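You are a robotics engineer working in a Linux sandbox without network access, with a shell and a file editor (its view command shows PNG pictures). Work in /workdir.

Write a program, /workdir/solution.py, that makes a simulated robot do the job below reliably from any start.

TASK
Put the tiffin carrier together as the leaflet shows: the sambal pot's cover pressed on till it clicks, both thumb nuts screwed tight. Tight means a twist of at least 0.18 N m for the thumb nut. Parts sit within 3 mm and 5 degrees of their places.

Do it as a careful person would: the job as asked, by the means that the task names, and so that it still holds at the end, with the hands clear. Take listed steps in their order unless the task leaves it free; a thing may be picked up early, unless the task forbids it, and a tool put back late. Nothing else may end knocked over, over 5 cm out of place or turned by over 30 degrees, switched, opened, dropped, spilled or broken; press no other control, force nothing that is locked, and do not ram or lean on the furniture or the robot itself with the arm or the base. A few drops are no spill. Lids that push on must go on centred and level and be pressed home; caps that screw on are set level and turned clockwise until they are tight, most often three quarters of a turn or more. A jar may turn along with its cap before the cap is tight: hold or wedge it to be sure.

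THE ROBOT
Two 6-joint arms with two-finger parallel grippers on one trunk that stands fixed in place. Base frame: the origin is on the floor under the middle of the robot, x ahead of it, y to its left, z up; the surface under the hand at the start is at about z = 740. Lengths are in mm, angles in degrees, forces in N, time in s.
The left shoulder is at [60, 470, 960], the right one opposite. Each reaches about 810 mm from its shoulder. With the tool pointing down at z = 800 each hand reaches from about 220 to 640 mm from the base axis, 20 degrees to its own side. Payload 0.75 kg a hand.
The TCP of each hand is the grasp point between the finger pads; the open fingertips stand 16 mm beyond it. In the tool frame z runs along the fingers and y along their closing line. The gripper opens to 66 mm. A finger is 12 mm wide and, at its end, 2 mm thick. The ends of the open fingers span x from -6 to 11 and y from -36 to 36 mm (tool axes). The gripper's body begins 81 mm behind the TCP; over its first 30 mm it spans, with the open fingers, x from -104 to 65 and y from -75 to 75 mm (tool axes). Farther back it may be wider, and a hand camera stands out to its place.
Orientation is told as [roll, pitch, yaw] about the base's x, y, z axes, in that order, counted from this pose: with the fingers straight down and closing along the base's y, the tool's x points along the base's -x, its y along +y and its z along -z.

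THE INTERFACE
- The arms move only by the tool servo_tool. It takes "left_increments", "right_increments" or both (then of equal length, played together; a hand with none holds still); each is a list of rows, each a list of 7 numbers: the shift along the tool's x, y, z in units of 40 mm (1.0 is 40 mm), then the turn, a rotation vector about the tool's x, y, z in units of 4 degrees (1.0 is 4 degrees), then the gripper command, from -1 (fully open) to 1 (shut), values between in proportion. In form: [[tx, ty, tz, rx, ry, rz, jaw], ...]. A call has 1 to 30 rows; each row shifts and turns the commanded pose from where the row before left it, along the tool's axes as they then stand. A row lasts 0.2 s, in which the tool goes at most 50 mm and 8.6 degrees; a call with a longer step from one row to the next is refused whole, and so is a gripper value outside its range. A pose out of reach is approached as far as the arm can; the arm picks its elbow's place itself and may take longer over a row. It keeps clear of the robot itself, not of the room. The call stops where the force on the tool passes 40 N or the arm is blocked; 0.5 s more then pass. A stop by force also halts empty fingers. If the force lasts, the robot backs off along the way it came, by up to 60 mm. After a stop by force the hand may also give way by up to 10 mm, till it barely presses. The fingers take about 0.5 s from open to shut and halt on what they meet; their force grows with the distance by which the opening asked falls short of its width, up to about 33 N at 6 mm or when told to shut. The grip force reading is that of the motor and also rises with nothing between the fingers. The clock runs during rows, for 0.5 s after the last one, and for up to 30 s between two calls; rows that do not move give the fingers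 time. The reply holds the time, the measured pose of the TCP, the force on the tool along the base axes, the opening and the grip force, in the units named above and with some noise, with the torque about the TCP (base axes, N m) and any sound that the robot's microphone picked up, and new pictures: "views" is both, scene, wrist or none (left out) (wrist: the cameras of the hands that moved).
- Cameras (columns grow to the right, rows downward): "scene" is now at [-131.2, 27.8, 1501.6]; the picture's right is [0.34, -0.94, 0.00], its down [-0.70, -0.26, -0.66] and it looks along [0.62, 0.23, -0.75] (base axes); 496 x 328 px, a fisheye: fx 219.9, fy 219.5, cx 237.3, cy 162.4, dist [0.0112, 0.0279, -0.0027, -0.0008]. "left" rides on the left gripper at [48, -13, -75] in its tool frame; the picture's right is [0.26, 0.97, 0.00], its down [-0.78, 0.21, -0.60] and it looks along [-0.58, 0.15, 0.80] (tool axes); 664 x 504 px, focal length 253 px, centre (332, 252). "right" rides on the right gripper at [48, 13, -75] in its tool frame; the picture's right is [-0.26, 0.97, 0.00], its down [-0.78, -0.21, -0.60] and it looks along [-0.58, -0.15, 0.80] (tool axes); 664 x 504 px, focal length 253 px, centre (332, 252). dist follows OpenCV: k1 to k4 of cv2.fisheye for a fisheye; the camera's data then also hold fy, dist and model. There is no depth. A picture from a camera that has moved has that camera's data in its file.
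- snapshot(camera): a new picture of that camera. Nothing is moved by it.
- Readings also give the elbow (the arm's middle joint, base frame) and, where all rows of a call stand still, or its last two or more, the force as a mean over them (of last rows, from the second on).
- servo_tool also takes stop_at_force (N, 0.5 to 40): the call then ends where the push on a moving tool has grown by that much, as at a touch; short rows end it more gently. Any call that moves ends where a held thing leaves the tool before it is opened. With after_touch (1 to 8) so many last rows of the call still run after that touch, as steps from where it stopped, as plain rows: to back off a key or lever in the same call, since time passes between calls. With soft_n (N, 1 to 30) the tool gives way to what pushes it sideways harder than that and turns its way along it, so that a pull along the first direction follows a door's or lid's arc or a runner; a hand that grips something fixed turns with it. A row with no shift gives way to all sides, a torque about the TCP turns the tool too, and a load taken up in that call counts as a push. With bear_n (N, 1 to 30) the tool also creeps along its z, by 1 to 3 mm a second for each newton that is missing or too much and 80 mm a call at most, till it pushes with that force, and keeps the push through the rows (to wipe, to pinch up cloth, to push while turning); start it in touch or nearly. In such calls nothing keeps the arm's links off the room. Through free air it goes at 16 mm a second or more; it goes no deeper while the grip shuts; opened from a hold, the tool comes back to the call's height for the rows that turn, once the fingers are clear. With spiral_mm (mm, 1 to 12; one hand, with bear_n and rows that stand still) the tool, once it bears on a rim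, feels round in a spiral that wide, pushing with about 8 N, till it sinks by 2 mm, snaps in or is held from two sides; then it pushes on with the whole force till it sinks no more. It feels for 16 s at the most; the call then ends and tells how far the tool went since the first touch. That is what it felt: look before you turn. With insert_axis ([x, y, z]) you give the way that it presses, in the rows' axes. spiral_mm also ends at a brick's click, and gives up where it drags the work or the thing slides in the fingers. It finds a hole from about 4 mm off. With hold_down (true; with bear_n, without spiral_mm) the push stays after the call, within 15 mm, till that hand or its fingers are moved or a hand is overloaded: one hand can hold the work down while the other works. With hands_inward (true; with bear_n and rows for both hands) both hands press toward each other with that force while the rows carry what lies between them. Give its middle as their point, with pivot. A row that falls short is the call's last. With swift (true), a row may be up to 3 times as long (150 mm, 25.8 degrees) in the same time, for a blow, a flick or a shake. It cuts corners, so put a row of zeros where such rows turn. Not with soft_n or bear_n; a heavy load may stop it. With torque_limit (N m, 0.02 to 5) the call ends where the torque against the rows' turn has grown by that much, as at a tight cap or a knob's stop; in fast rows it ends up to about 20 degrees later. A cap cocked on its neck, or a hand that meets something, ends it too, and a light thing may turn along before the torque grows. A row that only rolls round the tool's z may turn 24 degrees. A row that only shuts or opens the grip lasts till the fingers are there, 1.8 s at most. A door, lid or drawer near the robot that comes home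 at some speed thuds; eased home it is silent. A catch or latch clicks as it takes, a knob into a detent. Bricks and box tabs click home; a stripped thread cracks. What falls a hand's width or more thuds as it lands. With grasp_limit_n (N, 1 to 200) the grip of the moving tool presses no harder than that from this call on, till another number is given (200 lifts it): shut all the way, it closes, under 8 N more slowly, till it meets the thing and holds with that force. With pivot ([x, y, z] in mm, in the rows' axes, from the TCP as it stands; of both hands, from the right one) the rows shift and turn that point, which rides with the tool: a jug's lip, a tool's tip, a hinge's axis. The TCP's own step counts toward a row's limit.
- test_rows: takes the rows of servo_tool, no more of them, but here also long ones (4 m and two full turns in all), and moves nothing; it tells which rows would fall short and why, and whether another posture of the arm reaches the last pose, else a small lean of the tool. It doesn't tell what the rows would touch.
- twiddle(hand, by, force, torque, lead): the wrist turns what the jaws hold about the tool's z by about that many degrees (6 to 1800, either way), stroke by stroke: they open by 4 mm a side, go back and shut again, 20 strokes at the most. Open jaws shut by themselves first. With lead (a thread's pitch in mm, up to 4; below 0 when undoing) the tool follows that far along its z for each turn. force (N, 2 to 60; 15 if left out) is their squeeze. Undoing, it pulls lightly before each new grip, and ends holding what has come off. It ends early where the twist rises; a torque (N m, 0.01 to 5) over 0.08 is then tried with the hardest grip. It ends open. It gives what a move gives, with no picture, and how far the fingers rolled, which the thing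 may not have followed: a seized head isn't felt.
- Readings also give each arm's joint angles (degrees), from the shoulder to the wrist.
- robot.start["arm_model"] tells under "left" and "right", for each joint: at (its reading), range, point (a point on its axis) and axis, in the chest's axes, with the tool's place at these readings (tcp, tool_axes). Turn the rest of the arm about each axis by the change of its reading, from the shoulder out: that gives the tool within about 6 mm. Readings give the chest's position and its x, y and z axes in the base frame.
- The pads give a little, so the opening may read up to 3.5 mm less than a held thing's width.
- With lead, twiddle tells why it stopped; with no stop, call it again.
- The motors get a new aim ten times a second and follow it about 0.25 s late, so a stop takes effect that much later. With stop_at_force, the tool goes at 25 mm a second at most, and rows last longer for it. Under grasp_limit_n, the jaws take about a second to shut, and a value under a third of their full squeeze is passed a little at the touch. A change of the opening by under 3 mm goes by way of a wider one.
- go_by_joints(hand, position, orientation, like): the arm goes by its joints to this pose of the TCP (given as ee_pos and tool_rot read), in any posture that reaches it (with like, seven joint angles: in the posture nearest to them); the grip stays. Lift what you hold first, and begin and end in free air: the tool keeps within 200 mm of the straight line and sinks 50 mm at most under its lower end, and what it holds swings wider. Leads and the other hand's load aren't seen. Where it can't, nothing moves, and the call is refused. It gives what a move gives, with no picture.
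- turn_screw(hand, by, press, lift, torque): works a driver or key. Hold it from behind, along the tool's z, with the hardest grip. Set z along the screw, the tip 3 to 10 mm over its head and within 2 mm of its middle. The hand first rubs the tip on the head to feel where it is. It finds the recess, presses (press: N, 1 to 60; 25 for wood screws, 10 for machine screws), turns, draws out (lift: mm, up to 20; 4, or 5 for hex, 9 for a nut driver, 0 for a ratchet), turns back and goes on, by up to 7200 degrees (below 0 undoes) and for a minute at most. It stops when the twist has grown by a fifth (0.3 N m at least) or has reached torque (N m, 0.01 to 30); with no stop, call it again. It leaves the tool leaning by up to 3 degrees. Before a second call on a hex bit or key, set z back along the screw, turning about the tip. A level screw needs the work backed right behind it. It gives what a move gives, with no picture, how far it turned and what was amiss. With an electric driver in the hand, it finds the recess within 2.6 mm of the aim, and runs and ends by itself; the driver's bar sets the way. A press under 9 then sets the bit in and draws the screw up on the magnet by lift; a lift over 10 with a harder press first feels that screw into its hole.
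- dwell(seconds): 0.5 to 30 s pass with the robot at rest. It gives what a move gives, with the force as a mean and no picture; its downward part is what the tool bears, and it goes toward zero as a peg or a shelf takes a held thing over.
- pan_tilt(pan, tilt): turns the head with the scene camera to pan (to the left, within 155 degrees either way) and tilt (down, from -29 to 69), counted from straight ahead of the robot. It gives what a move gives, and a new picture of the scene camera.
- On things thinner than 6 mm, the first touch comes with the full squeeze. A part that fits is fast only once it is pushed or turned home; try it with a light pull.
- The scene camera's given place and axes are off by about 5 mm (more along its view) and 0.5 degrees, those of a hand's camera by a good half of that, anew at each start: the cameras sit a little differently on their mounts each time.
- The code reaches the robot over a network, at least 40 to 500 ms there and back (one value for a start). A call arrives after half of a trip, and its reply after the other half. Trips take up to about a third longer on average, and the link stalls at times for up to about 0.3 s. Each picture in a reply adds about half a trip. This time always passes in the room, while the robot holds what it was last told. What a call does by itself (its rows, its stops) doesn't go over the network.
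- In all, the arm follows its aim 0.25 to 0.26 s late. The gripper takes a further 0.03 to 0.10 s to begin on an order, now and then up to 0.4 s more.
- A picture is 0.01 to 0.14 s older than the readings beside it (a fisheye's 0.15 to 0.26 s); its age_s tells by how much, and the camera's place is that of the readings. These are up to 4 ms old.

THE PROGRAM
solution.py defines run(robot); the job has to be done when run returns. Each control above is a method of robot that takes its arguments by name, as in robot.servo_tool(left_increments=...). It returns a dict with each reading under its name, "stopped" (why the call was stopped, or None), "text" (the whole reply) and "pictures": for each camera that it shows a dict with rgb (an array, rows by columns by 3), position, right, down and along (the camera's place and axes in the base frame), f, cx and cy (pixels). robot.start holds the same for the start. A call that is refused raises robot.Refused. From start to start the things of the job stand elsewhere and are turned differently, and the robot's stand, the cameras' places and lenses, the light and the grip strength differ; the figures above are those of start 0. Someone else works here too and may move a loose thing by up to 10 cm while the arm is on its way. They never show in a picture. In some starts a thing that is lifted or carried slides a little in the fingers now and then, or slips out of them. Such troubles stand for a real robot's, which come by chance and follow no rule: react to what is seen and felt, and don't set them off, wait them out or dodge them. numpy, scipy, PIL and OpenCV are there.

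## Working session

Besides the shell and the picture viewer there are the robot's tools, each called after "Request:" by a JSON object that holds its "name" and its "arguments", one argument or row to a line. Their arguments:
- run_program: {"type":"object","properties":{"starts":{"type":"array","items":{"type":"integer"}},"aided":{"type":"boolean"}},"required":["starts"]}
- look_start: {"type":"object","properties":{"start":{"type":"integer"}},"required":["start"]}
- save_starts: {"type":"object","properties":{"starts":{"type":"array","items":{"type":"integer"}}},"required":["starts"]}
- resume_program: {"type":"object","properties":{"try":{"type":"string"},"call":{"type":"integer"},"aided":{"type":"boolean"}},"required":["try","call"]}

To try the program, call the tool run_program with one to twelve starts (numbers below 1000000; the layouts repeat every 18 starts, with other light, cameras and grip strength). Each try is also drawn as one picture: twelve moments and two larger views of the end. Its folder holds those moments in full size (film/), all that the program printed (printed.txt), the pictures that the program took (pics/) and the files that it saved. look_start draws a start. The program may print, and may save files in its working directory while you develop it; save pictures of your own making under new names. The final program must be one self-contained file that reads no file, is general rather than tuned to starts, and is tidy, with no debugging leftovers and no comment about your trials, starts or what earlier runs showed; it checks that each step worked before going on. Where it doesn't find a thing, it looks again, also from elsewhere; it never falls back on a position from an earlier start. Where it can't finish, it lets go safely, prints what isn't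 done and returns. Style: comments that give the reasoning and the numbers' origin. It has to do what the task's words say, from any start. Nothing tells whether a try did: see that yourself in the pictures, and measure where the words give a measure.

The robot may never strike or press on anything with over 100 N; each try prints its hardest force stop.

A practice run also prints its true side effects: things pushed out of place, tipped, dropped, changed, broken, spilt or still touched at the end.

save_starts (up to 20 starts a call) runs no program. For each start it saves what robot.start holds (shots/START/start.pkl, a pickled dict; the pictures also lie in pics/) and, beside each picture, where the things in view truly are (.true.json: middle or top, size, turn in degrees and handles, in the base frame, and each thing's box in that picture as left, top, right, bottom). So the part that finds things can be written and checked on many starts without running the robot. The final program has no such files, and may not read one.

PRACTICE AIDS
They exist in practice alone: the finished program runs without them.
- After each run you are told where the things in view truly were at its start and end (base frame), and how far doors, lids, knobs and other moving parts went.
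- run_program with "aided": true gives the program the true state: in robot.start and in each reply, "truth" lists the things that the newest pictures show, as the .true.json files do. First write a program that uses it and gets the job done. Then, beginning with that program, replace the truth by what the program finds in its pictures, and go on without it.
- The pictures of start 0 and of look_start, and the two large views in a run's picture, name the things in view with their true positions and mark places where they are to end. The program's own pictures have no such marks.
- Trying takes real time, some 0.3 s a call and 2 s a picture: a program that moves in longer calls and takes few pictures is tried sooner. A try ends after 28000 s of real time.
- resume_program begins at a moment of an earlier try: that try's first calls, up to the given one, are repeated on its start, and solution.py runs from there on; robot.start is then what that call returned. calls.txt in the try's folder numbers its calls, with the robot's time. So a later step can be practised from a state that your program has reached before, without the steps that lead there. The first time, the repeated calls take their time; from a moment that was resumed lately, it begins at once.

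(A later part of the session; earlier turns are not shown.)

View /tmp/leaf.png

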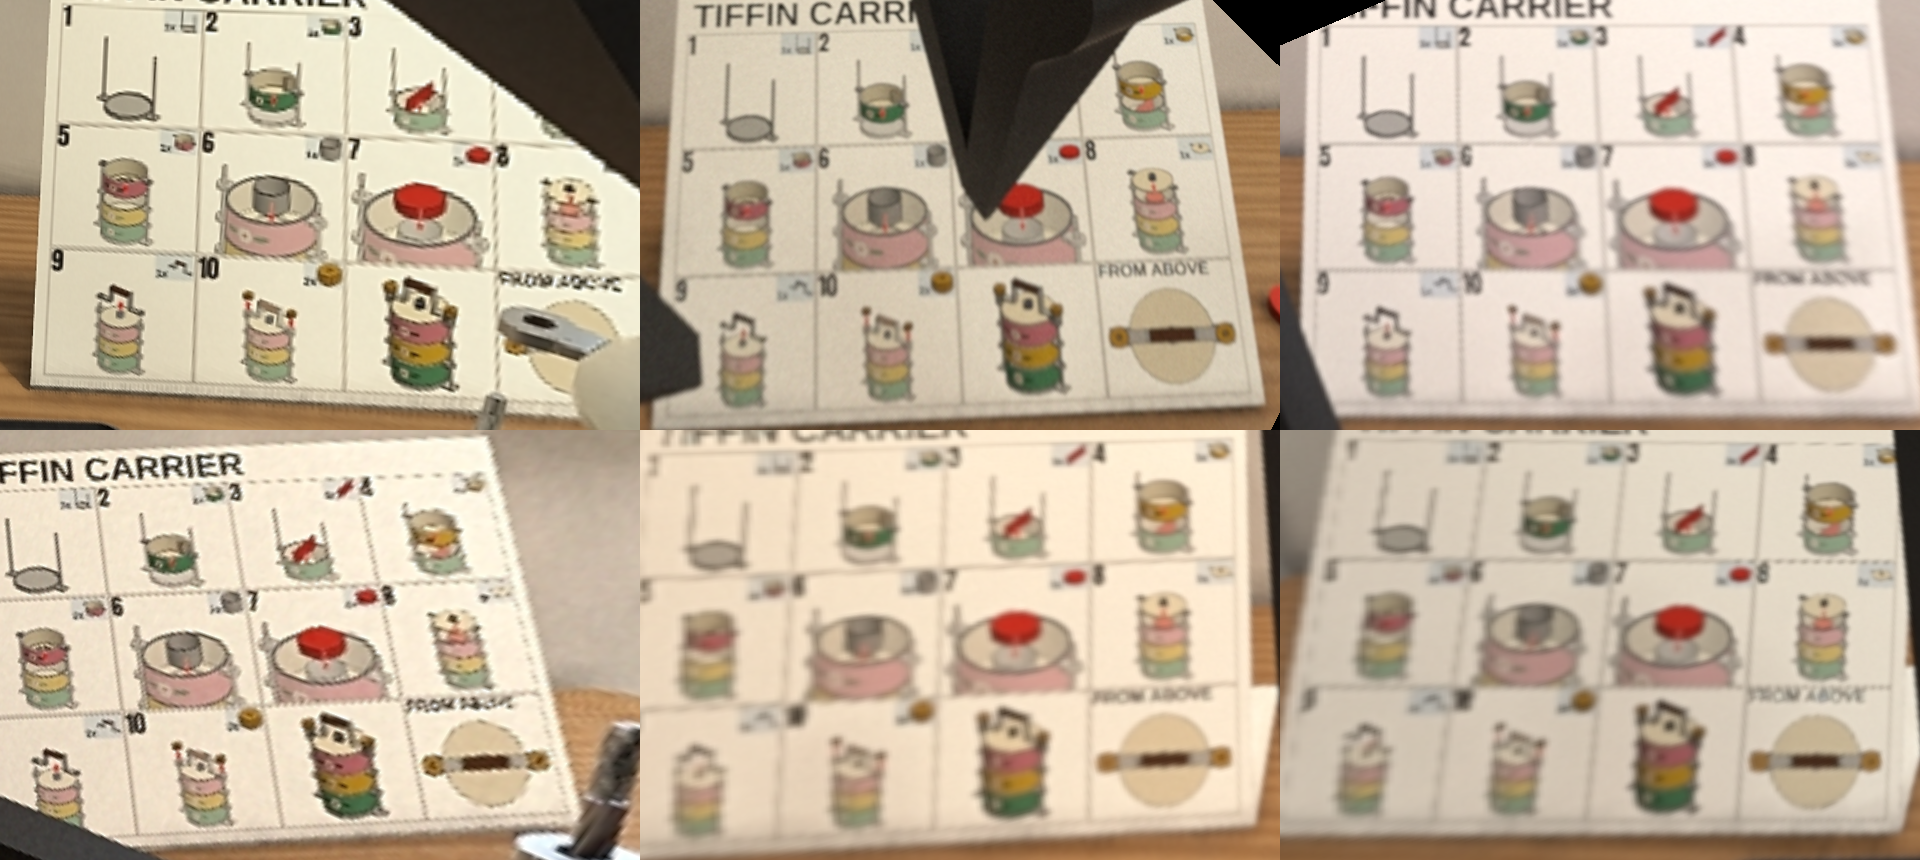

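```bash
cd /workdir; ls; wc -l src/* dev/*; cat dev/build.py; free -m
```

```text
__pycache__
dev
pics
runs
shots
solution.py
src
start0
tl.py
    128 src/10_space.py
    197 src/20_arm.py
    289 src/30_things.py
    300 src/40_vision.py
    316 src/50_room.py
    269 src/60_finding.py
    253 src/70_handling.py
    354 src/80_job.py
    116 src/90_run.py
      0 dev/__pycache__
     90 dev/aid.py
     34 dev/base.py
      6 dev/build.py
     34 dev/cal.py
     57 dev/dry.py
     42 dev/fit.py
    115 dev/geo.py
     55 dev/h.py
     53 dev/kin.py
     14 dev/main.py
     34 dev/mods.py
     21 dev/mont.py
      3 dev/odd.sh
     14 dev/off.py
     26 dev/probe1.py
     13 dev/probe2.py
     27 dev/probe3.py
     43 dev/probe4.py
     20 dev/probe5.py
     32 dev/probe6.py
     17 dev/probe7.py
      4 dev/show.py
     26 dev/zoom.py
   3002 total
import glob,sys
def source(upto='99'): return ''.join(open(f).read() for f in sorted(glob.glob('/workdir/src/*.py')) if f.split('/')[-1][:2]<=upto)
if __name__=='__main__':
    s=source()
    for f in sys.argv[1:]: s+='\n'+open(f).read()
    open('/workdir/solution.py','w').write(s)
               total        used        free      shared  buff/cache   available
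Mem:            3984         359        3294          13         564        3625
Swap:              0           0           0wc: dev/__pycache__: Is a directory
```

```bash
cd /workdir; cat src/10_space* src/20_arm*
```

```text
import contextlib
import functools
import itertools
import re

import cv2
import numpy as np
from scipy.linalg import block_diag, cho_factor, cho_solve
from scipy.spatial import cKDTree
from scipy.spatial.distance import cdist
from scipy.spatial.transform import Rotation

# ----------------------------------------------------------------------------
# Poses: 4 x 4 matrices, mm.  A twist is a shift (mm) and a rotation vector (rad).
# ----------------------------------------------------------------------------


class Trouble(Exception):
    """A step did not work out; the text says what was seen or felt."""


def pose(turn=np.eye(3), place=(0, 0, 0)):
    T = np.eye(4)
    T[:3, :3], T[:3, 3] = turn, place
    return T


def shift(x=0, y=0, z=0):
    return pose(place=(x, y, z))


def about(axis, degrees):
    """A turn about axis 0, 1 or 2 (x, y or z)."""
    c, s = np.cos(np.radians(degrees)), np.sin(np.radians(degrees))
    i, j = (axis + 1) % 3, (axis + 2) % 3
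    T = np.eye(4)
    T[i, i], T[i, j], T[j, i], T[j, j] = c, -s, s, c
    return T


def inverse(T):
    return pose(T[:3, :3].T, -T[:3, :3].T @ T[:3, 3])


def apply(T, points):
    return np.asarray(points, float) @ T[:3, :3].T + T[:3, 3]


def from_twist(twist):
    return pose(cv2.Rodrigues(np.array(twist[3:], float))[0], twist[:3])


def to_twist(T):
    return np.r_[T[:3, 3], Rotation.from_matrix(T[:3, :3]).as_rotvec()]


def adjoint(T):
    """Carries a small twist from T's own axes to those that T is given in."""
    R, (x, y, z) = T[:3, :3], T[:3, 3]
    A = np.zeros((6, 6))
    A[:3, :3] = A[3:, 3:] = R
    A[:3, 3:] = np.array([[0, -z, y], [z, 0, -x], [-y, x, 0]]) @ R
    return A


def spread(mm, degrees):
    """The standard deviations of a twist; each part is one number or three."""
    return np.r_[np.ones(3) * mm, np.ones(3) * np.radians(degrees)]


def heading(T):
    return np.degrees(np.arctan2(T[1, 0] - T[0, 1], T[0, 0] + T[1, 1]))


def tilt(T):
    """The angle between T's z and the vertical, up or down."""
    return np.degrees(np.arccos(min(abs(T[2, 2]), 1)))


def level(T):
    return shift(*T[:3, 3]) @ about(2, heading(T))


def unit(v):
    return v / (np.linalg.norm(v, axis=-1, keepdims=True) + 1e-12)


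# ----------------------------------------------------------------------------
# The arms' kinematics.  Link lengths and ranges are those of robot.start's
# arm model; joints turn about z, y, y, x, y, x of the link before them.
# ----------------------------------------------------------------------------

AXES = (2, 1, 1, 0, 1, 0)
UPPER_ARM, FOREARM, HAND = np.array([59.55, 0, 300]), 300.0, 199.74
LINKS = [shift(), shift(*UPPER_ARM), shift(FOREARM), shift(), shift(), shift(HAND) @ about(1, 90)]
# The wrist stays bent one way, off its singular straight posture.  The elbow stays 14 degrees
# short of straight, so that corrections have room, and open enough to keep the hand off the shoulder.
JOINT_RANGE = np.array([[-130, 130], [-70, 68], [-65, 62], [-110, 110], [12, 120], [-170, 170]])
DOWN = about(1, 180)  # the tool at roll, pitch, yaw = 0


def joint_frames(shoulder, q):
    """The frame of each joint, and last that of the TCP."""
    frames, T = [], shift(*shoulder)
    for axis, angle, link in zip(AXES, q, LINKS):
        frames.append(T @ about(axis, angle))
        T = frames[-1] @ link
    return frames + [T]


def joints_for(shoulder, T):
    """The joint angles that give the TCP this pose, elbow up, or that come nearest to it."""
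    x, y, z = T[:3, 3] - HAND * T[:3, 2] - shoulder
    upper, crook = np.linalg.norm(UPPER_ARM), np.arctan2(UPPER_ARM[0], UPPER_ARM[2])
    far = min(max(np.linalg.norm([x, y, z]), 50), upper + FOREARM - 1)
    rise = np.arctan2(z, np.hypot(x, y)) + np.arccos((upper ** 2 + far ** 2 - FOREARM ** 2) / (2 * upper * far))
    elbow = np.arccos((upper ** 2 + FOREARM ** 2 - far ** 2) / (2 * upper * FOREARM))
    q = np.degrees([np.arctan2(y, x), np.pi / 2 - rise - crook, np.pi / 2 + crook - elbow])
    M = (about(2, q[0]) @ about(1, q[1] + q[2])).T[:3, :3] @ T[:3, :3] @ about(1, -90)[:3, :3]
    wrist = np.arctan2(M[1, 0], -M[2, 0]), np.arccos(np.clip(M[0, 0], -1, 1)), np.arctan2(M[0, 1], M[0, 2])
    return np.r_[q, np.degrees(wrist)]


def jacobian(shoulder, q):
    """The twist, in base axes about the base's origin, for a degree of each joint."""
    frames = np.array(joint_frames(shoulder, q)[:6])
    axes = frames[range(6), :3, AXES]
    return np.radians(np.c_[np.cross(frames[:, :3, 3], axes), axes].T)


# ----------------------------------------------------------------------------
# Moving an arm
# ----------------------------------------------------------------------------

OPEN = 66.0
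# A moving joint trails its command by this many degrees (its friction over its
# stiffness), and gravity pulls the shoulder and elbow down by the second set.
# Both were measured by driving each joint to and fro.
DEAD_BAND = np.array([0.23, 0.7, 0.38, 0.12, 0.1, 0.36])
SAG = np.array([0, -0.9, -0.55, 0, 0, 0])
STIFFNESS = np.radians([43, 265, 227, 10.4, 37, 10.4])   # N m for a degree, from the force readings against the lag


class Arm:
    """One arm.  All poses and joint angles are true ones: readings plus `offset`."""

    def __init__(self, robot, side):
        self.robot, self.side = robot, side
        self.sign = 1 if side == "left" else -1
        self.shoulder = np.array([60.0, 470.0 * self.sign, 960.0])
        self.offset = np.zeros(6)      # true minus read joint angles, found by Adjustment
        self.sag = SAG.copy()          # command minus reading in the middle of the dead band
        self.opening = OPEN            # as commanded
        self.held = self.grasp = self.grip = None   # the thing in the hand, how it is held, its pose in tool axes
        self.other, self.heard = None, []
        self.take_reading(robot.start)
        self.command = self.reading.copy()
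        picture = robot.start["pictures"][side]
        self.focal, self.size = picture["f"], np.array(np.shape(picture["rgb"])[1::-1])
        self.middle = np.array([picture["cx"], picture["cy"]]) - 0.5  # as a pixel's index
        self.told_mount = inverse(self.tcp_at(self.reading)) @ camera_pose(picture)
        self.mount = self.told_mount.copy()

    def take_reading(self, reply):
        turn = Rotation.from_euler("xyz", reply[self.side + "_tool_rot"], degrees=True).as_matrix()
        self.reading = joints_for(self.shoulder, pose(turn, reply[self.side + "_ee_pos"]) @ DOWN)
        self.width = reply[self.side + "_grip_width"]
        self.reply = reply

    @property
    def q(self):
        return self.reading + self.offset

    @property
    def tcp(self):
        return self.tcp_at(self.q)

    def tcp_at(self, q):
        return joint_frames(self.shoulder, q)[-1]

    def reach(self, T, spare=0):
        """The joint angles for this pose if they lie `spare` degrees within range."""
        q = joints_for(self.shoulder, T)
        if np.all(np.abs(q - self.offset - JOINT_RANGE.mean(1)) < np.ptp(JOINT_RANGE, axis=1) / 2 - spare):
            return q
        return None

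    def anchor(self):
        """Rows are steps from the robot's own aim.  Only this call tells where that aim is."""
        self.command = self.reading + self.sag
        T = self.tcp_at(self.command)
        angles = Rotation.from_matrix((T @ DOWN)[:3, :3]).as_euler("xyz", degrees=True)
        self.take_reading(self.robot.go_by_joints(hand=self.side, position=T[:3, 3].tolist(), orientation=angles.tolist(),
                                                  like=list(self.reply[self.side + "_joint angles"])))

    def send(self, rows, **options):
        """Plays rows, each a twist and the fingers' opening."""
        rows = [[*map(float, twist / spread(40, 4)), 1 - 2 * opening / OPEN] for twist, opening in rows]
        for first in range(0, len(rows), 30):
            reply = self.robot.servo_tool(**{self.side + "_increments": rows[first:first + 30]}, **options)
            self.take_reading(reply)
            self.other.take_reading(reply)
            self.heard += re.findall("heard: (.*)", reply["text"])
            if reply["stopped"] or "out of reach" in reply["text"]:
                if self.held and "left the tool" in reply["text"]:
                    self.let_go()
                self.anchor()
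                raise Trouble(f"the {self.side} arm was stopped: {reply['stopped'] or 'it fell short'}")

    def play(self, commands, rest=0):
        """Sends joint commands as rows of a length that is allowed, and `rest` rows that stand still."""
        steps = []
        for a, b in zip([self.command, *commands], commands):
            twist = to_twist(inverse(self.tcp_at(a)) @ self.tcp_at(b))
            count = int(max(np.linalg.norm(twist[:3]) / 45, np.degrees(np.linalg.norm(twist[3:])) / 8)) + 1
            poses = [self.tcp_at(c) for c in np.linspace(a, b, count + 1)]
            steps += [to_twist(inverse(u) @ v) for u, v in zip(poses, poses[1:])]
        self.send([(step, self.opening) for step in steps + [np.zeros(6)] * rest])
        if len(commands):
            self.command = commands[-1]

    def wind(self, *moves):
        """Each move sets the fingers' opening and then sends the last joint to an angle; a
        greater one is clockwise.  The arm follows a row late, so the fingers wait for a row
        that stands still."""
        rows = []
        for self.opening, angle in moves:
            degrees = angle - self.command[5]
            count = int(abs(degrees) / 23) + 1
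            rows += [(spread(0, (0, 0, turn)), self.opening) for turn in [0, *[degrees / count] * count, 0]]
            self.command = np.r_[self.command[:5], angle]
        self.send(rows)

    @property
    def twist(self):
        """The N m with which the last joint turns clockwise, its own friction included."""
        return -self.tcp_at(self.reading)[:3, 2] @ self.reply[self.side + "_ft_torque"]

    def follow(self, way, pace=30, touching=False):
        """Goes through these joint angles, at most `pace` mm and a fifth as many degrees a row.

        A joint that is to turn is led by its dead band, so that it starts at once and
        ends on the spot; one that is to stay is put in the band's middle, where the
        noise of its aim does not stir it.  In free air the lag that is left shows the sag."""
        commands = []
        for a, b in zip([self.q, *way], way):
            sense = np.sign(b - a) * (np.abs(b - a) > 0.02)
            probes = [self.tcp_at(a + (b - a) * t) for t in np.linspace(0, 1, 7)]
            size = np.max([np.linalg.norm(to_twist(inverse(u) @ v).reshape(2, 3), axis=1)
                           for u, v in zip(probes, probes[1:])], axis=0) * 6
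            count = int(max(size[0], 5 * np.degrees(size[1])) / pace) + 1
            commands += [a + (b - a) * (k + 1) / count - self.offset + self.sag + DEAD_BAND * sense for k in range(count)]
        self.play(commands, rest=1)
        if not touching:
            lag = self.command - self.reading - self.sag - DEAD_BAND * sense
            self.sag = self.sag + 0.5 * np.abs(sense) * np.clip(lag, -1, 1)

    def go(self, way):
        """Goes through these joint angles and stops at each, so that no corner is cut."""
        for q in way:
            if np.abs(q - self.q).max() > 0.3:
                self.follow([q])

    def miss(self, goal, point=(0, 0, 0)):
        """How far a point of the tool is from its place at the goal, and the turn left."""
        now = self.tcp
        return np.r_[apply(goal, point) - apply(now, point), to_twist(goal @ inverse(now))[3:]]

    def line(self, start, goal, step=15):
        """Joint angles along the straight way between two poses."""
        twist = to_twist(inverse(start) @ goal)
        count = int(np.linalg.norm(twist[:3]) / step) + 1
        return np.array([joints_for(self.shoulder, start @ from_twist(twist * (k + 1) / count)) for k in range(count)])

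    def steer(self, goal, point=(0, 0, 0), pace=15, touching=False):
        """One straight move to the goal.

        The three big joints stick and cannot be turned by a hair.  Where that would
        be needed they stay, and the wrist, which follows better, brings `point`
        (tool axes) to its place sideways and sets the heading."""
        way = self.line(self.tcp, goal)
        turn = way[-1] - self.q
        change = np.where((np.abs(turn) < [0.1, 0.2, 0.25, 0, 0, 0]), -turn, 0)
        J = (adjoint(shift(*-apply(goal, point))) @ jacobian(self.shoulder, way[-1]))[[0, 1, 5]] * [[1], [1], [100]]
        change[3:] = -np.linalg.solve(J[:, 3:].T @ J[:, 3:] + 0.02 * np.eye(3), J[:, 3:].T @ J @ change)
        self.follow(list(way + change * (np.arange(len(way))[:, None] + 1) / len(way)), pace, touching)

    def settle(self, goal, point=(0, 0, 0), within=0.5, height=2.0, touching=False):
        """Steers till the point is `within` so many mm sideways and `height` in height.
        A move scatters by about 0.8 mm sideways and 2.5 mm in height, so this takes a few.
        A hand that has landed on something is 8 mm short or more; a smaller lag is sag."""
        for turn in range(10):
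            miss = self.miss(goal, point)
            if max(np.hypot(*miss[:2]), 60 * abs(miss[5]), 25 * np.hypot(*miss[3:5])) < within and abs(miss[2]) < height:
                return
            self.steer(goal, point, touching=touching and (turn > 4 or np.linalg.norm(miss[:3]) > 6.5))

    def drop_of(self, mm, point):
        """The turn of the shoulder alone that lowers a point of the tool by so many mm."""
        reach = np.hypot(*(apply(self.tcp, point) - self.shoulder)[:2])
        return np.array([0, np.degrees(mm / reach), 0, 0, 0, 0])

    def push(self, newtons, point):
        """Presses straight down with a point of the tool that is in touch.  Each joint is
        sent ahead by what it yields under that load, so nothing is pushed sideways."""
        levers = np.degrees(adjoint(shift(*-apply(self.tcp, point))) @ jacobian(self.shoulder, self.q))[2] / 1000
        lead = -newtons * levers / STIFFNESS
        lead += np.clip(lead, -DEAD_BAND, DEAD_BAND)
        self.play(list(np.linspace(self.command, self.reading + self.sag + lead, 5)[1:]), rest=2)

    def let_go(self):
        """Notes that the held thing is no longer in the hand, and returns it."""
        thing = self.held
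        thing.stay = Stay(thing.pose, spread(1.5, 1.5))
        self.held = thing.holder = None
        return thing

    def set_opening(self, opening):
        self.opening = float(np.clip(opening, 0, OPEN))
        self.play([], rest=3)


def camera_pose(picture):
    u, _, v = np.linalg.svd(np.transpose([picture["right"], picture["down"], picture["along"]]))
    return pose(u @ v, picture["position"])
```

```bash
cd /workdir; cat src/30_things*
```

```text
# ----------------------------------------------------------------------------
# The things.  Each has its own axes: the origin in the middle of its foot, z up,
# x along its lugs or its length.  The sizes were measured in pictures taken
# from several sides with calibrated cameras.
#
# An outline is a list of edges; an edge is rows of: a point, the direction along
# the edge, the direction outward, and its shade (+1: lighter outside, -1: darker
# outside, 0: either).  Outlines depend on `eye`, the camera's place in those axes.
# ----------------------------------------------------------------------------

TABLE, TRAY_FLOOR = 740.0, 744.0
ROD_X, ROD_TOP = 69.0, 168.8


def circle(radius, z, count, shade=0, x=0, arc=(0, 360)):
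    angle = np.radians(arc[0] + (arc[1] - arc[0]) * (np.arange(count) + 0.5) / count)
    c, s, zero = np.cos(angle), np.sin(angle), np.zeros(count)
    return np.array([x + radius * c, radius * s, zero + z, -s, c, zero, c, s, zero, zero + shade]).T


def facing(edge, eye):
    return np.sum((eye - edge[:, :3]) * edge[:, 6:9], axis=1) > 0


def near_half(edge, eye):
    return edge[facing(edge, eye)]


def band(radius, z_near, z_far, count, eye, shade=0):
    """The outline of a short upright band: at one height in front, at another behind."""
    edge = circle(radius, z_far, count, shade)
    edge[facing(edge, eye), 2] = z_near
    return edge


def stroke(a, b, count, outward=(0, 0, 1), shade=0):
    a, b = np.array(a, float), np.array(b, float)
    points = a + (b - a) * (np.arange(count)[:, None] + 0.5) / count
    return np.c_[points, np.tile([*unit(b - a), *outward, shade], (count, 1))]


def flanks(a, b, radius, count, eye, shade=0):
    """The two lines that bound a cylinder from a to b, as seen from the eye."""
    a, b = np.array(a, float), np.array(b, float)
    along = unit(b - a)
    toward = eye - a - along * ((eye - a) @ along)
    lean = min(radius / np.linalg.norm(toward), 0.99)
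    across = np.sqrt(1 - lean ** 2) * np.cross(along, unit(toward))
    return np.vstack([stroke(a + radius * out, b + radius * out, count, out, shade)
                      for out in (lean * unit(toward) + across, lean * unit(toward) - across)])


def both_ends(edges):
    """These edges and their twins, half a turn about z."""
    return [np.vstack([edge, edge * [-1, -1, 1, -1, -1, 1, -1, -1, 1, 1]]) for edge in edges]


def both_sides(edge):
    return np.vstack([edge, edge * [1, -1, 1, 1, -1, 1, 1, -1, 1, 1]])


def lug_eyes(z):
    return both_ends([circle(9.55, z, 16, 0, ROD_X, (-125, 125)), circle(3.97, z, 12, 0, ROD_X),
                      both_sides(stroke((56, 6.9, z), (61, 6.9, z), 2))])


def tier_outline(eye):
    """The dark blue band round the rim, the foot and flanks of the wall, the two eyes."""
    return [band(52.3, 51, 48.7, 60, eye, -1), band(55, 48.8, 51, 60, eye), near_half(circle(54.5, 5.8, 40), eye),
            flanks((0, 0, 10), (0, 0, 42), 54.5, 6, eye), *lug_eyes(47.4)]


def lid_outline(eye):
    return [circle(55.1, 9.1, 70, -1), near_half(circle(10.05, 9.4, 20, 1), eye),
            flanks((0, 0, 10), (0, 0, 23), 10.05, 4, eye, 1), *lug_eyes(10.5)]


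def frame_outline(eye):
    lug = [both_sides(stroke((56, 10.6, 3.4), (79, 10.6, 3.4), 6, (0, 1, 0))),
           stroke((79.9, -9, 3.4), (79.9, 9, 3.4), 6, (1, 0, 0))]
    # The rods mirror what is round them; their threaded ends show better.
    rods = [edge for x in (ROD_X, -ROD_X) for edge in (
        flanks((x, 0, 8), (x, 0, 152), 2.87, 20, eye), flanks((x, 0, 155), (x, 0, 167), 2.95, 8, eye),
        circle(2, 168.8, 10, 0, x), near_half(circle(2.95, 154.5, 8, 0, x), eye))]
    return [circle(51.85, 9.3, 50), circle(55, 9.3, 50), *both_ends(lug), *rods]


def handle_outline(eye):
    end = [circle(9.55, 5, 20, 0, ROD_X, (-125, 125)), circle(3.47, 5, 12, 1, ROD_X),
           both_sides(stroke((38, 7.9, 2.1), (60, 7.9, 2.1), 5, (0, 1, 0))),
           stroke((33.2, -7, 49.5), (33.2, 7, 49.5), 4, (1, 0, 0)), stroke((30.3, -7, 49.5), (30.3, 7, 49.5), 4, (-1, 0, 0)),
           both_sides(stroke((33.2, 7.7, 8), (33.2, 7.7, 46), 5, (0, 1, 0)))]
    return [flanks((-26, 0, 42), (26, 0, 42), 8.8, 14, eye), *both_ends(end)]


def pot_outline(eye):
    return [circle(20.24, 30, 36, 1), circle(22.1, 30, 36, -1), near_half(circle(21.9, 1.3, 24), eye),
            flanks((0, 0, 4), (0, 0, 26), 21.9, 4, eye)]


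def cover_outline(eye):
    return [circle(25.1, 10.6, 48), near_half(circle(25, 0, 48), eye), flanks((0, 0, 1), (0, 0, 10), 25, 2, eye)]


def nut_outline(eye):
    return [circle(12.6, 15.8, 32), circle(3.07, 15.8, 12, 1), near_half(circle(12.55, 3.8, 24), eye),
            flanks((0, 0, 5), (0, 0, 14), 12.55, 4, eye)]


def divider_outline(eye):
    """The plate's outline; its thickness shows on the side that is turned away."""
    front = 1.55 * np.sign(eye[1])
    ends = [stroke((x, y, 4), (x, y, 33), 8, (x / 50.15, 0, 0)) for x in (50.15, -50.15)
            for y in [-front if eye[0] / x > 1 else front]]
    return [stroke((-47, -front, 37), (47, -front, 37), 20, (0, -front, 0)),
            stroke((-47, front, 37), (47, front, 37), 20, (0, front, 0)),
            stroke((-47, front, 0.4), (47, front, 0.4), 16, (0, 0, -1)), *ends]


def tray_outline(eye):
    """The near edges show at the foot, the far ones at the rim, which is 11 or 14 mm high."""
    edges = np.vstack(both_ends([stroke((150, -135, 12.5), (150, 135, 12.5), 20, (1, 0, 0), 1),
                                 stroke((-125, 160, 12.5), (125, 160, 12.5), 20, (0, 1, 0), 1)]))
    edges[facing(edges, eye), 2] = 0
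    return [edges]


def leaflet_outline(eye):
    """The printed face, which leans back from its lower edge, the y axis."""
    return [stroke((0, -205, 0), (0, 205, 0), 40, (-1, 0, 0), -1),
            both_sides(stroke((2, 210, 5), (60, 210, 165), 14, (0, 1, 0), -1))]


def twice(*boxes):
    return [*boxes, *[(-x1, -x0, -y1, -y0, z0, z1) for x0, x1, y0, y1, z0, z1 in boxes]]


class Kind:
    """A shape.  Its body is rings (x, inner and outer radius, z from, z to), upright
    on the x axis, and boxes (x, y and z, each from and to)."""

    def __init__(self, outline, rings=(), boxes=(), is_round=False):
        self.outline, self.is_round = outline, is_round
        self.rings, self.boxes = np.reshape(rings, (-1, 5)), np.reshape(boxes, (-1, 6))
        # Points on the body for keeping the hands off it, closer together than a finger is wide.
        points = []
        for x, inner, outer, low, high in self.rings:
            for z in np.linspace(high, low, int((high - low) / 9) + 2):
                points.append(circle(outer, z, int(outer) + 3, x=x)[:, :3])
            points += [circle(r, high, int(r) + 1, x=x)[:, :3] for r in np.arange(inner, outer - 2, 12)]
        for box in self.boxes:
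            points.append(list(itertools.product(*[np.linspace(a, b, int((b - a) / 8) + 2) for a, b in box.reshape(3, 2)])))
        self.points = np.vstack(points)
        self.radius, self.height = np.hypot(*self.points[:, :2].T).max(), self.points[:, 2].max()

    def edges(self, eye):
        return np.vstack(self.outline(eye))

    def hides(self, points, eye, grow):
        """Which points the body, grown by so many mm, hides from the eye."""
        ray = eye - points + 1e-9
        low, high = self.boxes[:, None, ::2] - grow, self.boxes[:, None, 1::2] + grow
        a, b = (low - points) / ray, (high - points) / ray
        hidden = (np.minimum(a, b).max(2).clip(0) < np.maximum(a, b).min(2).clip(None, 1)).any(0)
        x, inner, outer, low, high = self.rings.T[:, :, None]
        a, b = (low - grow - points[:, 2]) / ray[:, 2], (high + grow - points[:, 2]) / ray[:, 2]
        enter, leave = np.minimum(a, b).clip(0), np.maximum(a, b).clip(None, 1)
        # Between those heights the ray's distance from the axis must pass through the ring's width.
        dx, dy = points[:, 0] - x, points[:, 1]
        closest = np.clip(-(dx * ray[:, 0] + dy * ray[:, 1]) / (ray[:, 0] ** 2 + ray[:, 1] ** 2), enter, leave)
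        first, least, last = (np.hypot(dx + t * ray[:, 0], dy + t * ray[:, 1]) for t in (enter, closest, leave))
        return hidden | ((enter < leave) & (least < outer + grow) & (np.maximum(first, last) > inner - grow)).any(0)


def lugs(low, high):
    return [(x, 4, 9.5, low, high) for x in (ROD_X, -ROD_X)], twice((55, 61, -6.9, 6.9, low, high))


def tier(rings=(), boxes=()):
    eyes, necks = lugs(43.5, 47.4)
    return Kind(tier_outline, [(0, 52.3, 54.5, 4, 51), (0, 0, 51.5, 0, 4), *eyes, *rings], [*necks, *boxes])


FRAME = Kind(frame_outline, [(0, 51.85, 55, 0, 9.3), (0, 0, 52, 0, 3.6), (ROD_X, 0, 2.9, 3, 168), (-ROD_X, 0, 2.9, 3, 168)],
             twice((55, 79.9, -10.6, 10.6, 0, 3.4)))
SLOTTED_TIER = tier(boxes=twice((-5.3, 5.3, 43, 52, 4, 35)))
PLAIN_TIER = tier()
SEATED_TIER = tier(rings=[(0, 22.56, 26.2, 4, 12.1)])
LID = Kind(lid_outline, [(0, 0, 55, 0, 9.1), (0, 0, 10, 9, 25), *lugs(7, 10.5)[0]], lugs(7, 10.5)[1])
HANDLE = Kind(handle_outline, [(x, 3.5, 9.3, 0, 5) for x in (ROD_X, -ROD_X)],
              [(-30, 30, -6.2, 6.2, 35.8, 48.2), *twice((30.3, 33.2, -7.7, 7.7, 0, 49.5), (33, 60, -7.9, 7.9, 0, 2.1))])
POT = Kind(pot_outline, [(0, 20.2, 22, 1.3, 30), (0, 0, 20, 0, 2)], is_round=True)
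COVER = Kind(cover_outline, [(0, 0, 25, 0, 10.6)], is_round=True)
NUT = Kind(nut_outline, [(0, 3, 12.55, 3.8, 15.8), (0, 3, 6, 0, 4)], is_round=True)
DIVIDER = Kind(divider_outline, boxes=[(-50.15, 50.15, -1.55, 1.55, 0.4, 37)])
TRAY = Kind(tray_outline, boxes=twice((145, 150, -160, 160, 0, 14), (-150, 150, 155, 160, 0, 14)))
LEAFLET = Kind(leaflet_outline, boxes=[(z * 0.364, z * 0.364 + 1, -210, 210, z, z + 1) for z in range(1, 266, 12)])


class Thing:
    def __init__(self, name, kind):
        self.name, self.kind = name, kind
        self.stay = None       # where it is now; None while it is not found
        self.hints = []        # poses at which to look for it first, should it be lost
        self.holder = None     # the arm that holds it
        self.seat = None       # its pose in the frame's axes, once it is fitted
        self.is_snug = False   # for a nut: it has met the handle

    @property
    def pose(self):
        return self.holder.tcp @ self.holder.grip if self.holder else self.stay.pose


class Stay:
    """A spell in which a thing stands still: its pose, and what is known of it without
    pictures.  That is `guess`, in the axes of the stay `base` if it rides on another thing,
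    and `doubt`, given as standard deviations or as a covariance in its own axes."""

    def __init__(self, guess, doubt, base=None):
        self.base = base
        self.expect(guess, doubt)
        self.pose = self.expected.copy()

    def expect(self, guess, doubt):
        self.guess, self.doubt = guess.copy(), doubt if doubt.ndim == 2 else np.diag(doubt ** 2)

    @property
    def expected(self):
        return self.base.pose @ self.guess if self.base else self.guess


# ----------------------------------------------------------------------------
# The hand's body, in tool axes: blocks that taper from one rectangle (z, x from,
# x to, y from, y to) to another.  The task gives its span; the finer shape is
# from pictures of one hand taken by the other.
# ----------------------------------------------------------------------------

FINGER = [(16, -2, 10, 0, 2.5), (-35, -20, 24, 0, 24), (-48, -26, 33, 0, 27), (-76, -24, 30, 0, 27)]


class Body:
    """Convex blocks, each as its corners and its six outward planes."""

    def __init__(self, blocks):
        self.corners = np.array([[(x, y, z) for z, x0, x1, y0, y1 in block for x in (x0, x1) for y in (y0, y1)]
                                 for block in blocks], float)
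        a, b, c = (self.corners[:, k] for k in ([0, 4, 0, 2, 0, 1], [1, 5, 1, 3, 2, 3], [2, 6, 4, 6, 4, 5]))
        normals = unit(np.cross(b - a, c - a))
        self.normals = normals * np.sign(np.sum(normals * (a - self.corners.mean(1, keepdims=True)), 2, keepdims=True))
        self.offsets = np.sum(self.normals * a, 2, keepdims=True)

    def points(self):
        """A grid of points through each block, 20 mm apart at most."""
        grids = []
        for corners in self.corners:
            x, y, z = (np.c_[np.linspace(1, 0, n), np.linspace(0, 1, n)] for n in (np.ptp(corners, axis=0) / 20).astype(int) + 2)
            grids.append(np.einsum("ai,bj,ck,ijkd->abcd", z, x, y, corners.reshape(2, 2, 2, 3)).reshape(-1, 3))
        return np.vstack(grids)

    def distance(self, points):
        """From each block to each point; a little too small off the corners."""
        return (self.normals @ points.T - self.offsets).max(1)

    def hides(self, points, eye, grow):
        here = self.normals @ points.T - self.offsets - grow
        rate = self.normals @ (eye - points).T + 1e-9
        enter = np.where(rate < 0, -here / rate, 0).max(1).clip(0)
        leave = np.where(rate > 0, -here / rate, 1).min(1).clip(None, 1)
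        return (enter < leave).any(0)


def block(x0, x1, y0, y1, z0, z1):
    return (z0, x0, x1, y0, y1), (z1, x0, x1, y0, y1)


def fingers(opening):
    return [[(z, x0, x1, side * (y0 + opening / 2), side * (y1 + opening / 2)) for z, x0, x1, y0, y1 in pair]
            for side in (1, -1) for pair in zip(FINGER, FINGER[1:])]


def hand_body(sign, opening):
    return Body(fingers(opening) + [
        block(-20, 26, -75, 75, -75, -103),                          # the fingers' rail
        block(-105, 34, -24, 24, -85, -140),                         # the motor and its bracket
        block(28, 64, -13 * sign - 12, -13 * sign + 12, -70, -95),   # the camera
        block(-42, 42, -42, 42, -130, -240)])                        # the wrist
```

```bash
cd /workdir; cat src/40_vision*
```

```text
# ----------------------------------------------------------------------------
# Seeing: outlines are fitted to the edges in the hand cameras' pictures
# ----------------------------------------------------------------------------


def sample(image, places):
    """The image's values at these (column, row) places, an array of three axes."""
    return cv2.remap(image, places.astype(np.float32), None, cv2.INTER_LINEAR, borderMode=cv2.BORDER_REPLICATE)


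def doubled(v):
    """Directions at twice their angle: the two sides of a thin line then add up."""
    return np.stack([v[..., 0] ** 2 - v[..., 1] ** 2, 2 * v[..., 0] * v[..., 1]], -1)


ODDNESS = 0.004   # a pose five standard deviations from the guess must match a tenth better
FEWEST = 12       # a fit needs so many points of the outline: twice as many as it has unknowns


class View:
    """What a hand's camera has before it at these joint readings."""

    def __init__(self, arm, reading, arms):
        self.arm, self.reading = arm, reading
        self.slip = np.zeros(6)  # what the calibration leaves over, in camera axes
        self.screens = [(other, other.reading.copy(), hand_body(other.sign, other.width))
                        for other in arms if other is not arm]
        self.fingers = Body(fingers(arm.width))

    @property
    def camera(self):
        return self.arm.tcp_at(self.reading + self.arm.offset) @ self.arm.mount @ from_twist(self.slip)

    def project(self, points):
        """Pixels for points in camera axes."""
        return self.arm.middle + self.arm.focal * points[..., :2] / np.maximum(points[..., 2:], 1)

    def shows(self, points, others):
        """Which points (base axes) lie in the picture, not behind a hand or one of `others`."""
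        camera = self.camera
        eye, local = camera[:3, 3], apply(inverse(camera), points)
        pixels = self.project(local)
        free = (local[:, 2] > 15) & np.all((pixels > 4) & (pixels < self.arm.size - 5), axis=1)
        bodies = [(camera @ inverse(self.arm.mount), self.fingers, 0.5)]
        bodies += [(arm.tcp_at(reading + arm.offset), body, 1) for arm, reading, body in self.screens]
        rays = unit(points - eye)
        for other in others:
            # Only things near a line of sight are worth the full test.
            toward = other.pose[:3, 3] - eye
            if np.any(toward @ toward - (rays @ toward) ** 2 < other.kind.radius ** 2 + other.kind.height ** 2):
                bodies.append((other.pose, other.kind, 0.5))
        for T, body, grow in bodies:
            if free.any():
                back = inverse(T)
                free[free] = ~body.hides(apply(back, points[free]), apply(back, eye), grow)
        return free

    def edges_of(self, kind, T, others):
        """The outline's points that can be seen with the thing at T, and their share of it."""
        eye = apply(inverse(T), self.camera[:3, 3])
        edges = kind.edges(eye)
        edges = edges[~kind.hides(edges[:, :3], eye, -0.6)]
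        free = self.shows(apply(T, edges[:, :3]), others)
        return edges[free], free.sum() / max(len(free), 1)

    def trace(self, edges, seen):
        """For edge points of a thing at `seen` (camera axes): their pixels, the normals
        there, and how the pixels move with a twist of the thing in its own axes."""
        points = apply(seen, edges[:, :3])
        lens = np.zeros((len(edges), 2, 3))
        lens[:, 0, 0] = lens[:, 1, 1] = 1
        lens[:, :, 2] = -points[:, :2] / points[:, 2:]
        lens = lens @ seen[:3, :3] * (self.arm.focal / points[:, 2])[:, None, None]
        along, outward = (np.einsum("nij,nj->ni", lens, edges[:, k:k + 3]) for k in (3, 6))
        normals = unit(along)[:, ::-1] * [1, -1]
        normals *= np.where(np.sum(normals * outward, 1, keepdims=True) < 0, -1, 1)
        return self.project(points), normals, np.concatenate([lens, np.cross(edges[:, None, :3], lens)], 2)

    def tempered(self, rows, kind, seen):
        """Sums up a fit's rows (a twist's six columns first) in six rows, and weakens them:
        blur and the model's own errors shift whole edges by some 0.1 pixels or mm,
        which no number of points averages out.  That tells most on the distance."""
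        rows, eye = np.linalg.qr(rows, mode="r")[:6], inverse(seen)[:3, 3]
        bias = np.hypot(0.07, 0.1 * np.linalg.norm(eye) / self.arm.focal)
        floor = np.diag(np.r_[[0.6 * bias] * 3, [bias / kind.radius] * 3] ** 2)
        floor[:3, :3] += np.outer(eye, eye) * (bias / kind.radius) ** 2
        return np.linalg.solve(np.linalg.cholesky(np.eye(6) + rows[:, :6] @ floor @ rows[:, :6].T), rows)

    def foresee(self, thing, others):
        """The weights that a Sighting of the thing would have, with edges found to a pixel."""
        edges, _ = self.edges_of(thing.kind, thing.pose, others)
        if len(edges) < 2 * FEWEST:
            return np.zeros((6, 6))
        seen = inverse(self.camera) @ thing.pose
        _, normals, moves = self.trace(edges, seen)
        return self.tempered(np.einsum("ni,nij->nj", normals, moves), thing.kind, seen)


@functools.lru_cache(maxsize=4)
def developed(picture):
    """The picture evenly exposed, with the shadows lifted and the grain smoothed."""
    bright = np.percentile(picture.rgb[::4, ::4].max(2), 80)
    return cv2.GaussianBlur(190 * (picture.rgb.astype(np.float32) / np.float32(bright)) ** 0.8, (0, 0), 0.7)


@functools.lru_cache(maxsize=2)
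def blurred(picture):
    """The picture's edge directions at full, half, quarter and eighth size."""
    levels = [doubled(picture.slopes)]
    for _ in range(3):
        levels.append(1.5 * cv2.pyrDown(levels[-1]))
    return levels


class Picture(View):
    def __init__(self, arm, data, arms):
        super().__init__(arm, joints_for(arm.shoulder, camera_pose(data) @ inverse(arm.told_mount)), arms)
        self.rgb, self.sightings = np.asarray(data["rgb"]), []
        # The direction of each pixel's edge, toward the light side; short where it is faint.
        soft = cv2.GaussianBlur(developed(self), (0, 0), 1.0)
        both = np.stack([cv2.Sobel(soft, -1, 1, 0), cv2.Sobel(soft, -1, 0, 1)], 3) / 8
        strongest = np.take_along_axis(both, (both ** 2).sum(3).argmax(2)[:, :, None, None], 2)[:, :, 0]
        self.slopes = strongest / np.sqrt((strongest ** 2).sum(2, keepdims=True) + 2.5 ** 2)

    def shelve(self):
        """Frees the pixels; the sightings are all that is needed later."""
        self.rgb = self.slopes = None

    def agreement(self, pixels, normals, shades, blur=0):
        """Up to 1: how well the picture's edges run with the outline's, within 2 ** blur pixels."""
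        if not blur:
            cosine = np.sum(sample(self.slopes, pixels) * normals, -1)
            return np.where(cosine * shades < 0, 0, cosine ** 2)
        return np.sum(sample(blurred(self)[blur], pixels / 2 ** blur) * doubled(normals), -1).clip(-0.2, 1)

    def nearest_edges(self, pixels, normals, shades, reach):
        """How far along each normal the best edge within `reach` pixels lies, and its contrast."""
        steps = np.arange(-reach - 1, reach + 1.01, 0.5)
        line = pixels[:, None] + steps[:, None] * normals[:, None]
        profile = sum(sample(developed(self), line + k * normals[:, None, ::-1] * [1, -1]) for k in (-1, 0, 1)) / 3
        change = profile[:, 2:] - profile[:, :-2]
        contrast = np.where(shades[:, None] * change.sum(2) < 0, 0, np.linalg.norm(change, axis=2))
        left, peak, right = contrast[:, :-2], contrast[:, 1:-1], contrast[:, 2:]
        merit = np.sqrt(peak) * ((peak > left) & (peak >= right)) * np.exp(-0.5 * (steps[2:-2] / reach) ** 2)
        best = np.arange(len(pixels)), merit.argmax(1)
        left, peak, right = left[best], peak[best], right[best]
        between = np.clip(0.5 * (left - right) / (left - 2 * peak + right - 1e-9), -1, 1)
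        return steps[2:-2][best[1]] + 0.5 * between, peak * (merit[best] > 0)


def hunt(picture, kind, T, doubt, others, rng):
    """The pose within the doubt (a covariance, own axes) whose outline lies best on edges.

    A swarm of poses is bred from its best members, first on blurred edges, then on sharper ones."""
    edges, _ = picture.edges_of(kind, T, others)
    if len(edges) < FEWEST:
        return T
    edges, seen = edges[::len(edges) // 110 + 1], inverse(picture.camera) @ T
    _, normals, moves = picture.trace(edges, seen)
    slopes, belief = np.einsum("ni,nij->nj", normals, moves), np.linalg.inv(doubt)
    stiffness = slopes.T @ slopes / len(slopes)   # a twist's mean square shift of the edges
    coarsest = int(np.clip(np.log2(np.sqrt(np.sum(stiffness * doubt)) / 1.5), 0, 3))
    swarm = rng.standard_normal((600, 6)) @ np.linalg.cholesky(doubt).T * rng.uniform(0, 1.5, (600, 1))
    for blur in np.repeat(np.arange(coarsest, -1, -1), 3):
        turns = seen[:3, :3] @ Rotation.from_rotvec(swarm[:, 3:]).as_matrix()
        pixels = picture.project(edges[:, :3] @ turns.transpose(0, 2, 1) + apply(seen, swarm[:, :3])[:, None])
        merit = picture.agreement(pixels, normals, edges[:, 9], blur).mean(1) - ODDNESS * np.sum(swarm @ belief * swarm, 1)
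        best = swarm[np.argsort(-merit)[:24]]
        step = np.linalg.cholesky(np.linalg.inv(6 * stiffness / 4 ** blur + 4 * belief))
        swarm = np.vstack([best, np.repeat(best, 10, axis=0) + rng.standard_normal((240, 6)) @ step.T * rng.uniform(0.3, 2, (240, 1))])
    return T @ from_twist(best[0])


class Sighting:
    """One thing's outline fitted in one picture, beginning at the pose `start`.

    `seen` is its pose in camera axes.  A further twist of it in its own axes has
    the misfit `weights @ twist - target`, in standard deviations.  `match` is the
    share of the outline in view that lies on an edge, `share` how much is in view."""

    def __init__(self, picture, kind, start, guess, doubt, others):
        self.picture, self.pose, self.match, self.merit = picture, start, 0.0, -np.inf
        camera, belief = picture.camera, np.linalg.inv(doubt)
        for turn, reach in enumerate((2.5, 2, 1.5, 1.5)):
            if turn % 2 == 0:
                edges, self.share = picture.edges_of(kind, self.pose, others)
            if len(edges) < FEWEST:
                return
            self.seen, away = inverse(camera) @ self.pose, to_twist(inverse(guess) @ self.pose)
            pixels, normals, moves = picture.trace(edges, self.seen)
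            gaps, contrast = picture.nearest_edges(pixels, normals, edges[:, 9], reach)
            slopes, twist = np.einsum("ni,nij->nj", normals, moves), np.zeros(6)
            for k in range(4):
                # A clear edge is found to about 0.3 pixels; stray ones count for less and less.
                trust = np.clip(contrast / 12, 0, 1) * (contrast > 2.5) / 0.3 ** 2
                trust /= 1 + ((gaps - slopes @ twist) / max(0.3, reach / (2 + k))) ** 2
                twist = np.linalg.solve(slopes.T * trust @ slopes + belief, slopes.T * trust @ gaps - belief @ away)
            self.pose = self.pose @ from_twist(twist)
        aligned = picture.agreement((pixels + gaps[:, None] * normals)[None], normals, 0)[0] > 0.3
        # Close to the lens the model's own errors of 0.2 mm are more than a pixel.
        near = np.maximum(0.75, 0.25 * np.linalg.norm(moves[:, 0, :3], axis=1))
        self.hits = (np.abs(gaps - slopes @ twist) < near) & (contrast > 2.5) & aligned
        self.match = self.hits.mean()
        self.merit = self.match - ODDNESS * (away + twist) @ belief @ (away + twist)
        rows = picture.tempered(np.c_[slopes, gaps] * np.sqrt(trust)[:, None], kind, self.seen)
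        self.weights, self.target = rows[:, :6], rows[:, 6]
        self.stay, self.misfit = None, None

    @property
    def is_good(self):
        return self.match > 0.55 and self.merit > 0.45


def best_sighting(picture, kind, guess, doubt, others, rng):
    """Fits from the guess itself and from up to three hunts; a very good fit ends it early."""
    best = Sighting(picture, kind, guess, guess, doubt, others)
    for _ in range(3):
        if best.merit > 0.85 or best.share < 0.02:
            break
        found = Sighting(picture, kind, hunt(picture, kind, guess, doubt, others, rng), guess, doubt, others)
        again = np.abs(apply(found.pose, kind.points[::20]) - apply(best.pose, kind.points[::20])).max() < 1
        best = max(best, found, key=lambda sighting: sighting.merit)
        if again:
            break
    return best


# What is not known of an arm at the start: the task gives 2 to 6 degrees for the
# tool, made up by the joints' zeros, and some mm and 0.3 degrees for the camera.
CALIBRATION_DOUBT = np.r_[1.5, 1, 1, 3, 2, 3, spread((2.5, 2.5, 3.5), 0.3)]
SLIP_DOUBT = spread(0.3, 0.1)


class Adjustment:
    """One round of least squares over each arm's joint offsets and camera mount, each
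    picture's slip and each stay's pose.  It moves them all to what best explains the
    sightings, and then tells how sure they are."""

    def __init__(self, arms, pictures, stays):
        stays = [*stays, *[s.stay for picture in pictures for s in picture.sightings]]
        stays = list(dict.fromkeys(stays + [stay.base for stay in stays if stay.base]))
        self.slots, self.size = {}, 0
        for item in [*arms, *pictures, *stays]:
            self.slots[item] = self.size + np.arange(12 if item in arms else 6)
            self.size += len(self.slots[item])
        normal, pull = np.zeros((self.size, self.size)), np.zeros(self.size)

        def add(items, rows, misfit, weight):
            slot = self.slot(items)
            normal[np.ix_(slot, slot)] += rows.T @ weight @ rows
            pull[slot] -= rows.T @ weight @ misfit

        for arm in arms:
            away = np.r_[arm.offset, to_twist(inverse(arm.told_mount) @ arm.mount)]
            add([arm], np.eye(12), away, np.diag(CALIBRATION_DOUBT ** -2))
        for stay in stays:
            # A thing may lean on a rim or a peg, so a guess that is far off loses its weight.
            away = to_twist(inverse(stay.expected) @ stay.pose)
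            weight = np.linalg.inv(stay.doubt + np.diag(away ** 2) / 4)
            if stay.base:
                add([stay, stay.base], np.c_[np.eye(6), -adjoint(inverse(stay.guess))], away, weight)
            else:
                add([stay], np.eye(6), away, weight)
        for picture in pictures:
            add([picture], np.eye(6), picture.slip, np.diag(SLIP_DOUBT ** -2))
            for s, (local, slopes) in zip(picture.sightings, self.links(picture, [s.stay for s in picture.sightings])):
                misfit = s.weights @ to_twist(inverse(s.seen) @ local) - s.target
                # A sighting counts in full at first, and less if it then stays at odds with the rest.
                s.misfit = 0 if s.misfit is None else misfit @ misfit
                add([picture.arm, picture, s.stay], s.weights @ slopes, misfit, np.eye(6) / (1 + s.misfit / 25))
        self.factor = cho_factor(normal, check_finite=False)
        step = cho_solve(self.factor, pull, check_finite=False)
        for arm in arms:
            arm.offset = arm.offset + step[self.slots[arm]][:6]
            arm.mount = arm.mount @ from_twist(step[self.slots[arm]][6:])
        for picture in pictures:
            picture.slip = picture.slip + step[self.slots[picture]]
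        for stay in stays:
            stay.pose = stay.pose @ from_twist(step[self.slots[stay]])

    def slot(self, items):
        return np.concatenate([self.slots[item] for item in items])

    @staticmethod
    def links(picture, stays):
        """Each stay's pose in camera axes, and how that moves with the unknowns of arm, picture and stay."""
        arm, back = picture.arm, inverse(picture.camera)
        slopes = np.c_[adjoint(back) @ jacobian(arm.shoulder, picture.reading + arm.offset), np.eye(6), np.eye(6)]
        return [(back @ stay.pose, np.c_[-adjoint(inverse(back @ stay.pose)) @ slopes, np.eye(6)]) for stay in stays]

    def covariance(self, *items):
        slot = self.slot(items)
        return cho_solve(self.factor, 1.0 * (np.arange(self.size)[:, None] == slot), check_finite=False)[slot]

    def doubt(self, picture, stay):
        """How unsure a stay's pose is as this camera sees it."""
        _, slopes = self.links(picture, [stay])[0]
        return slopes @ self.covariance(picture.arm, picture, stay) @ slopes.T
```

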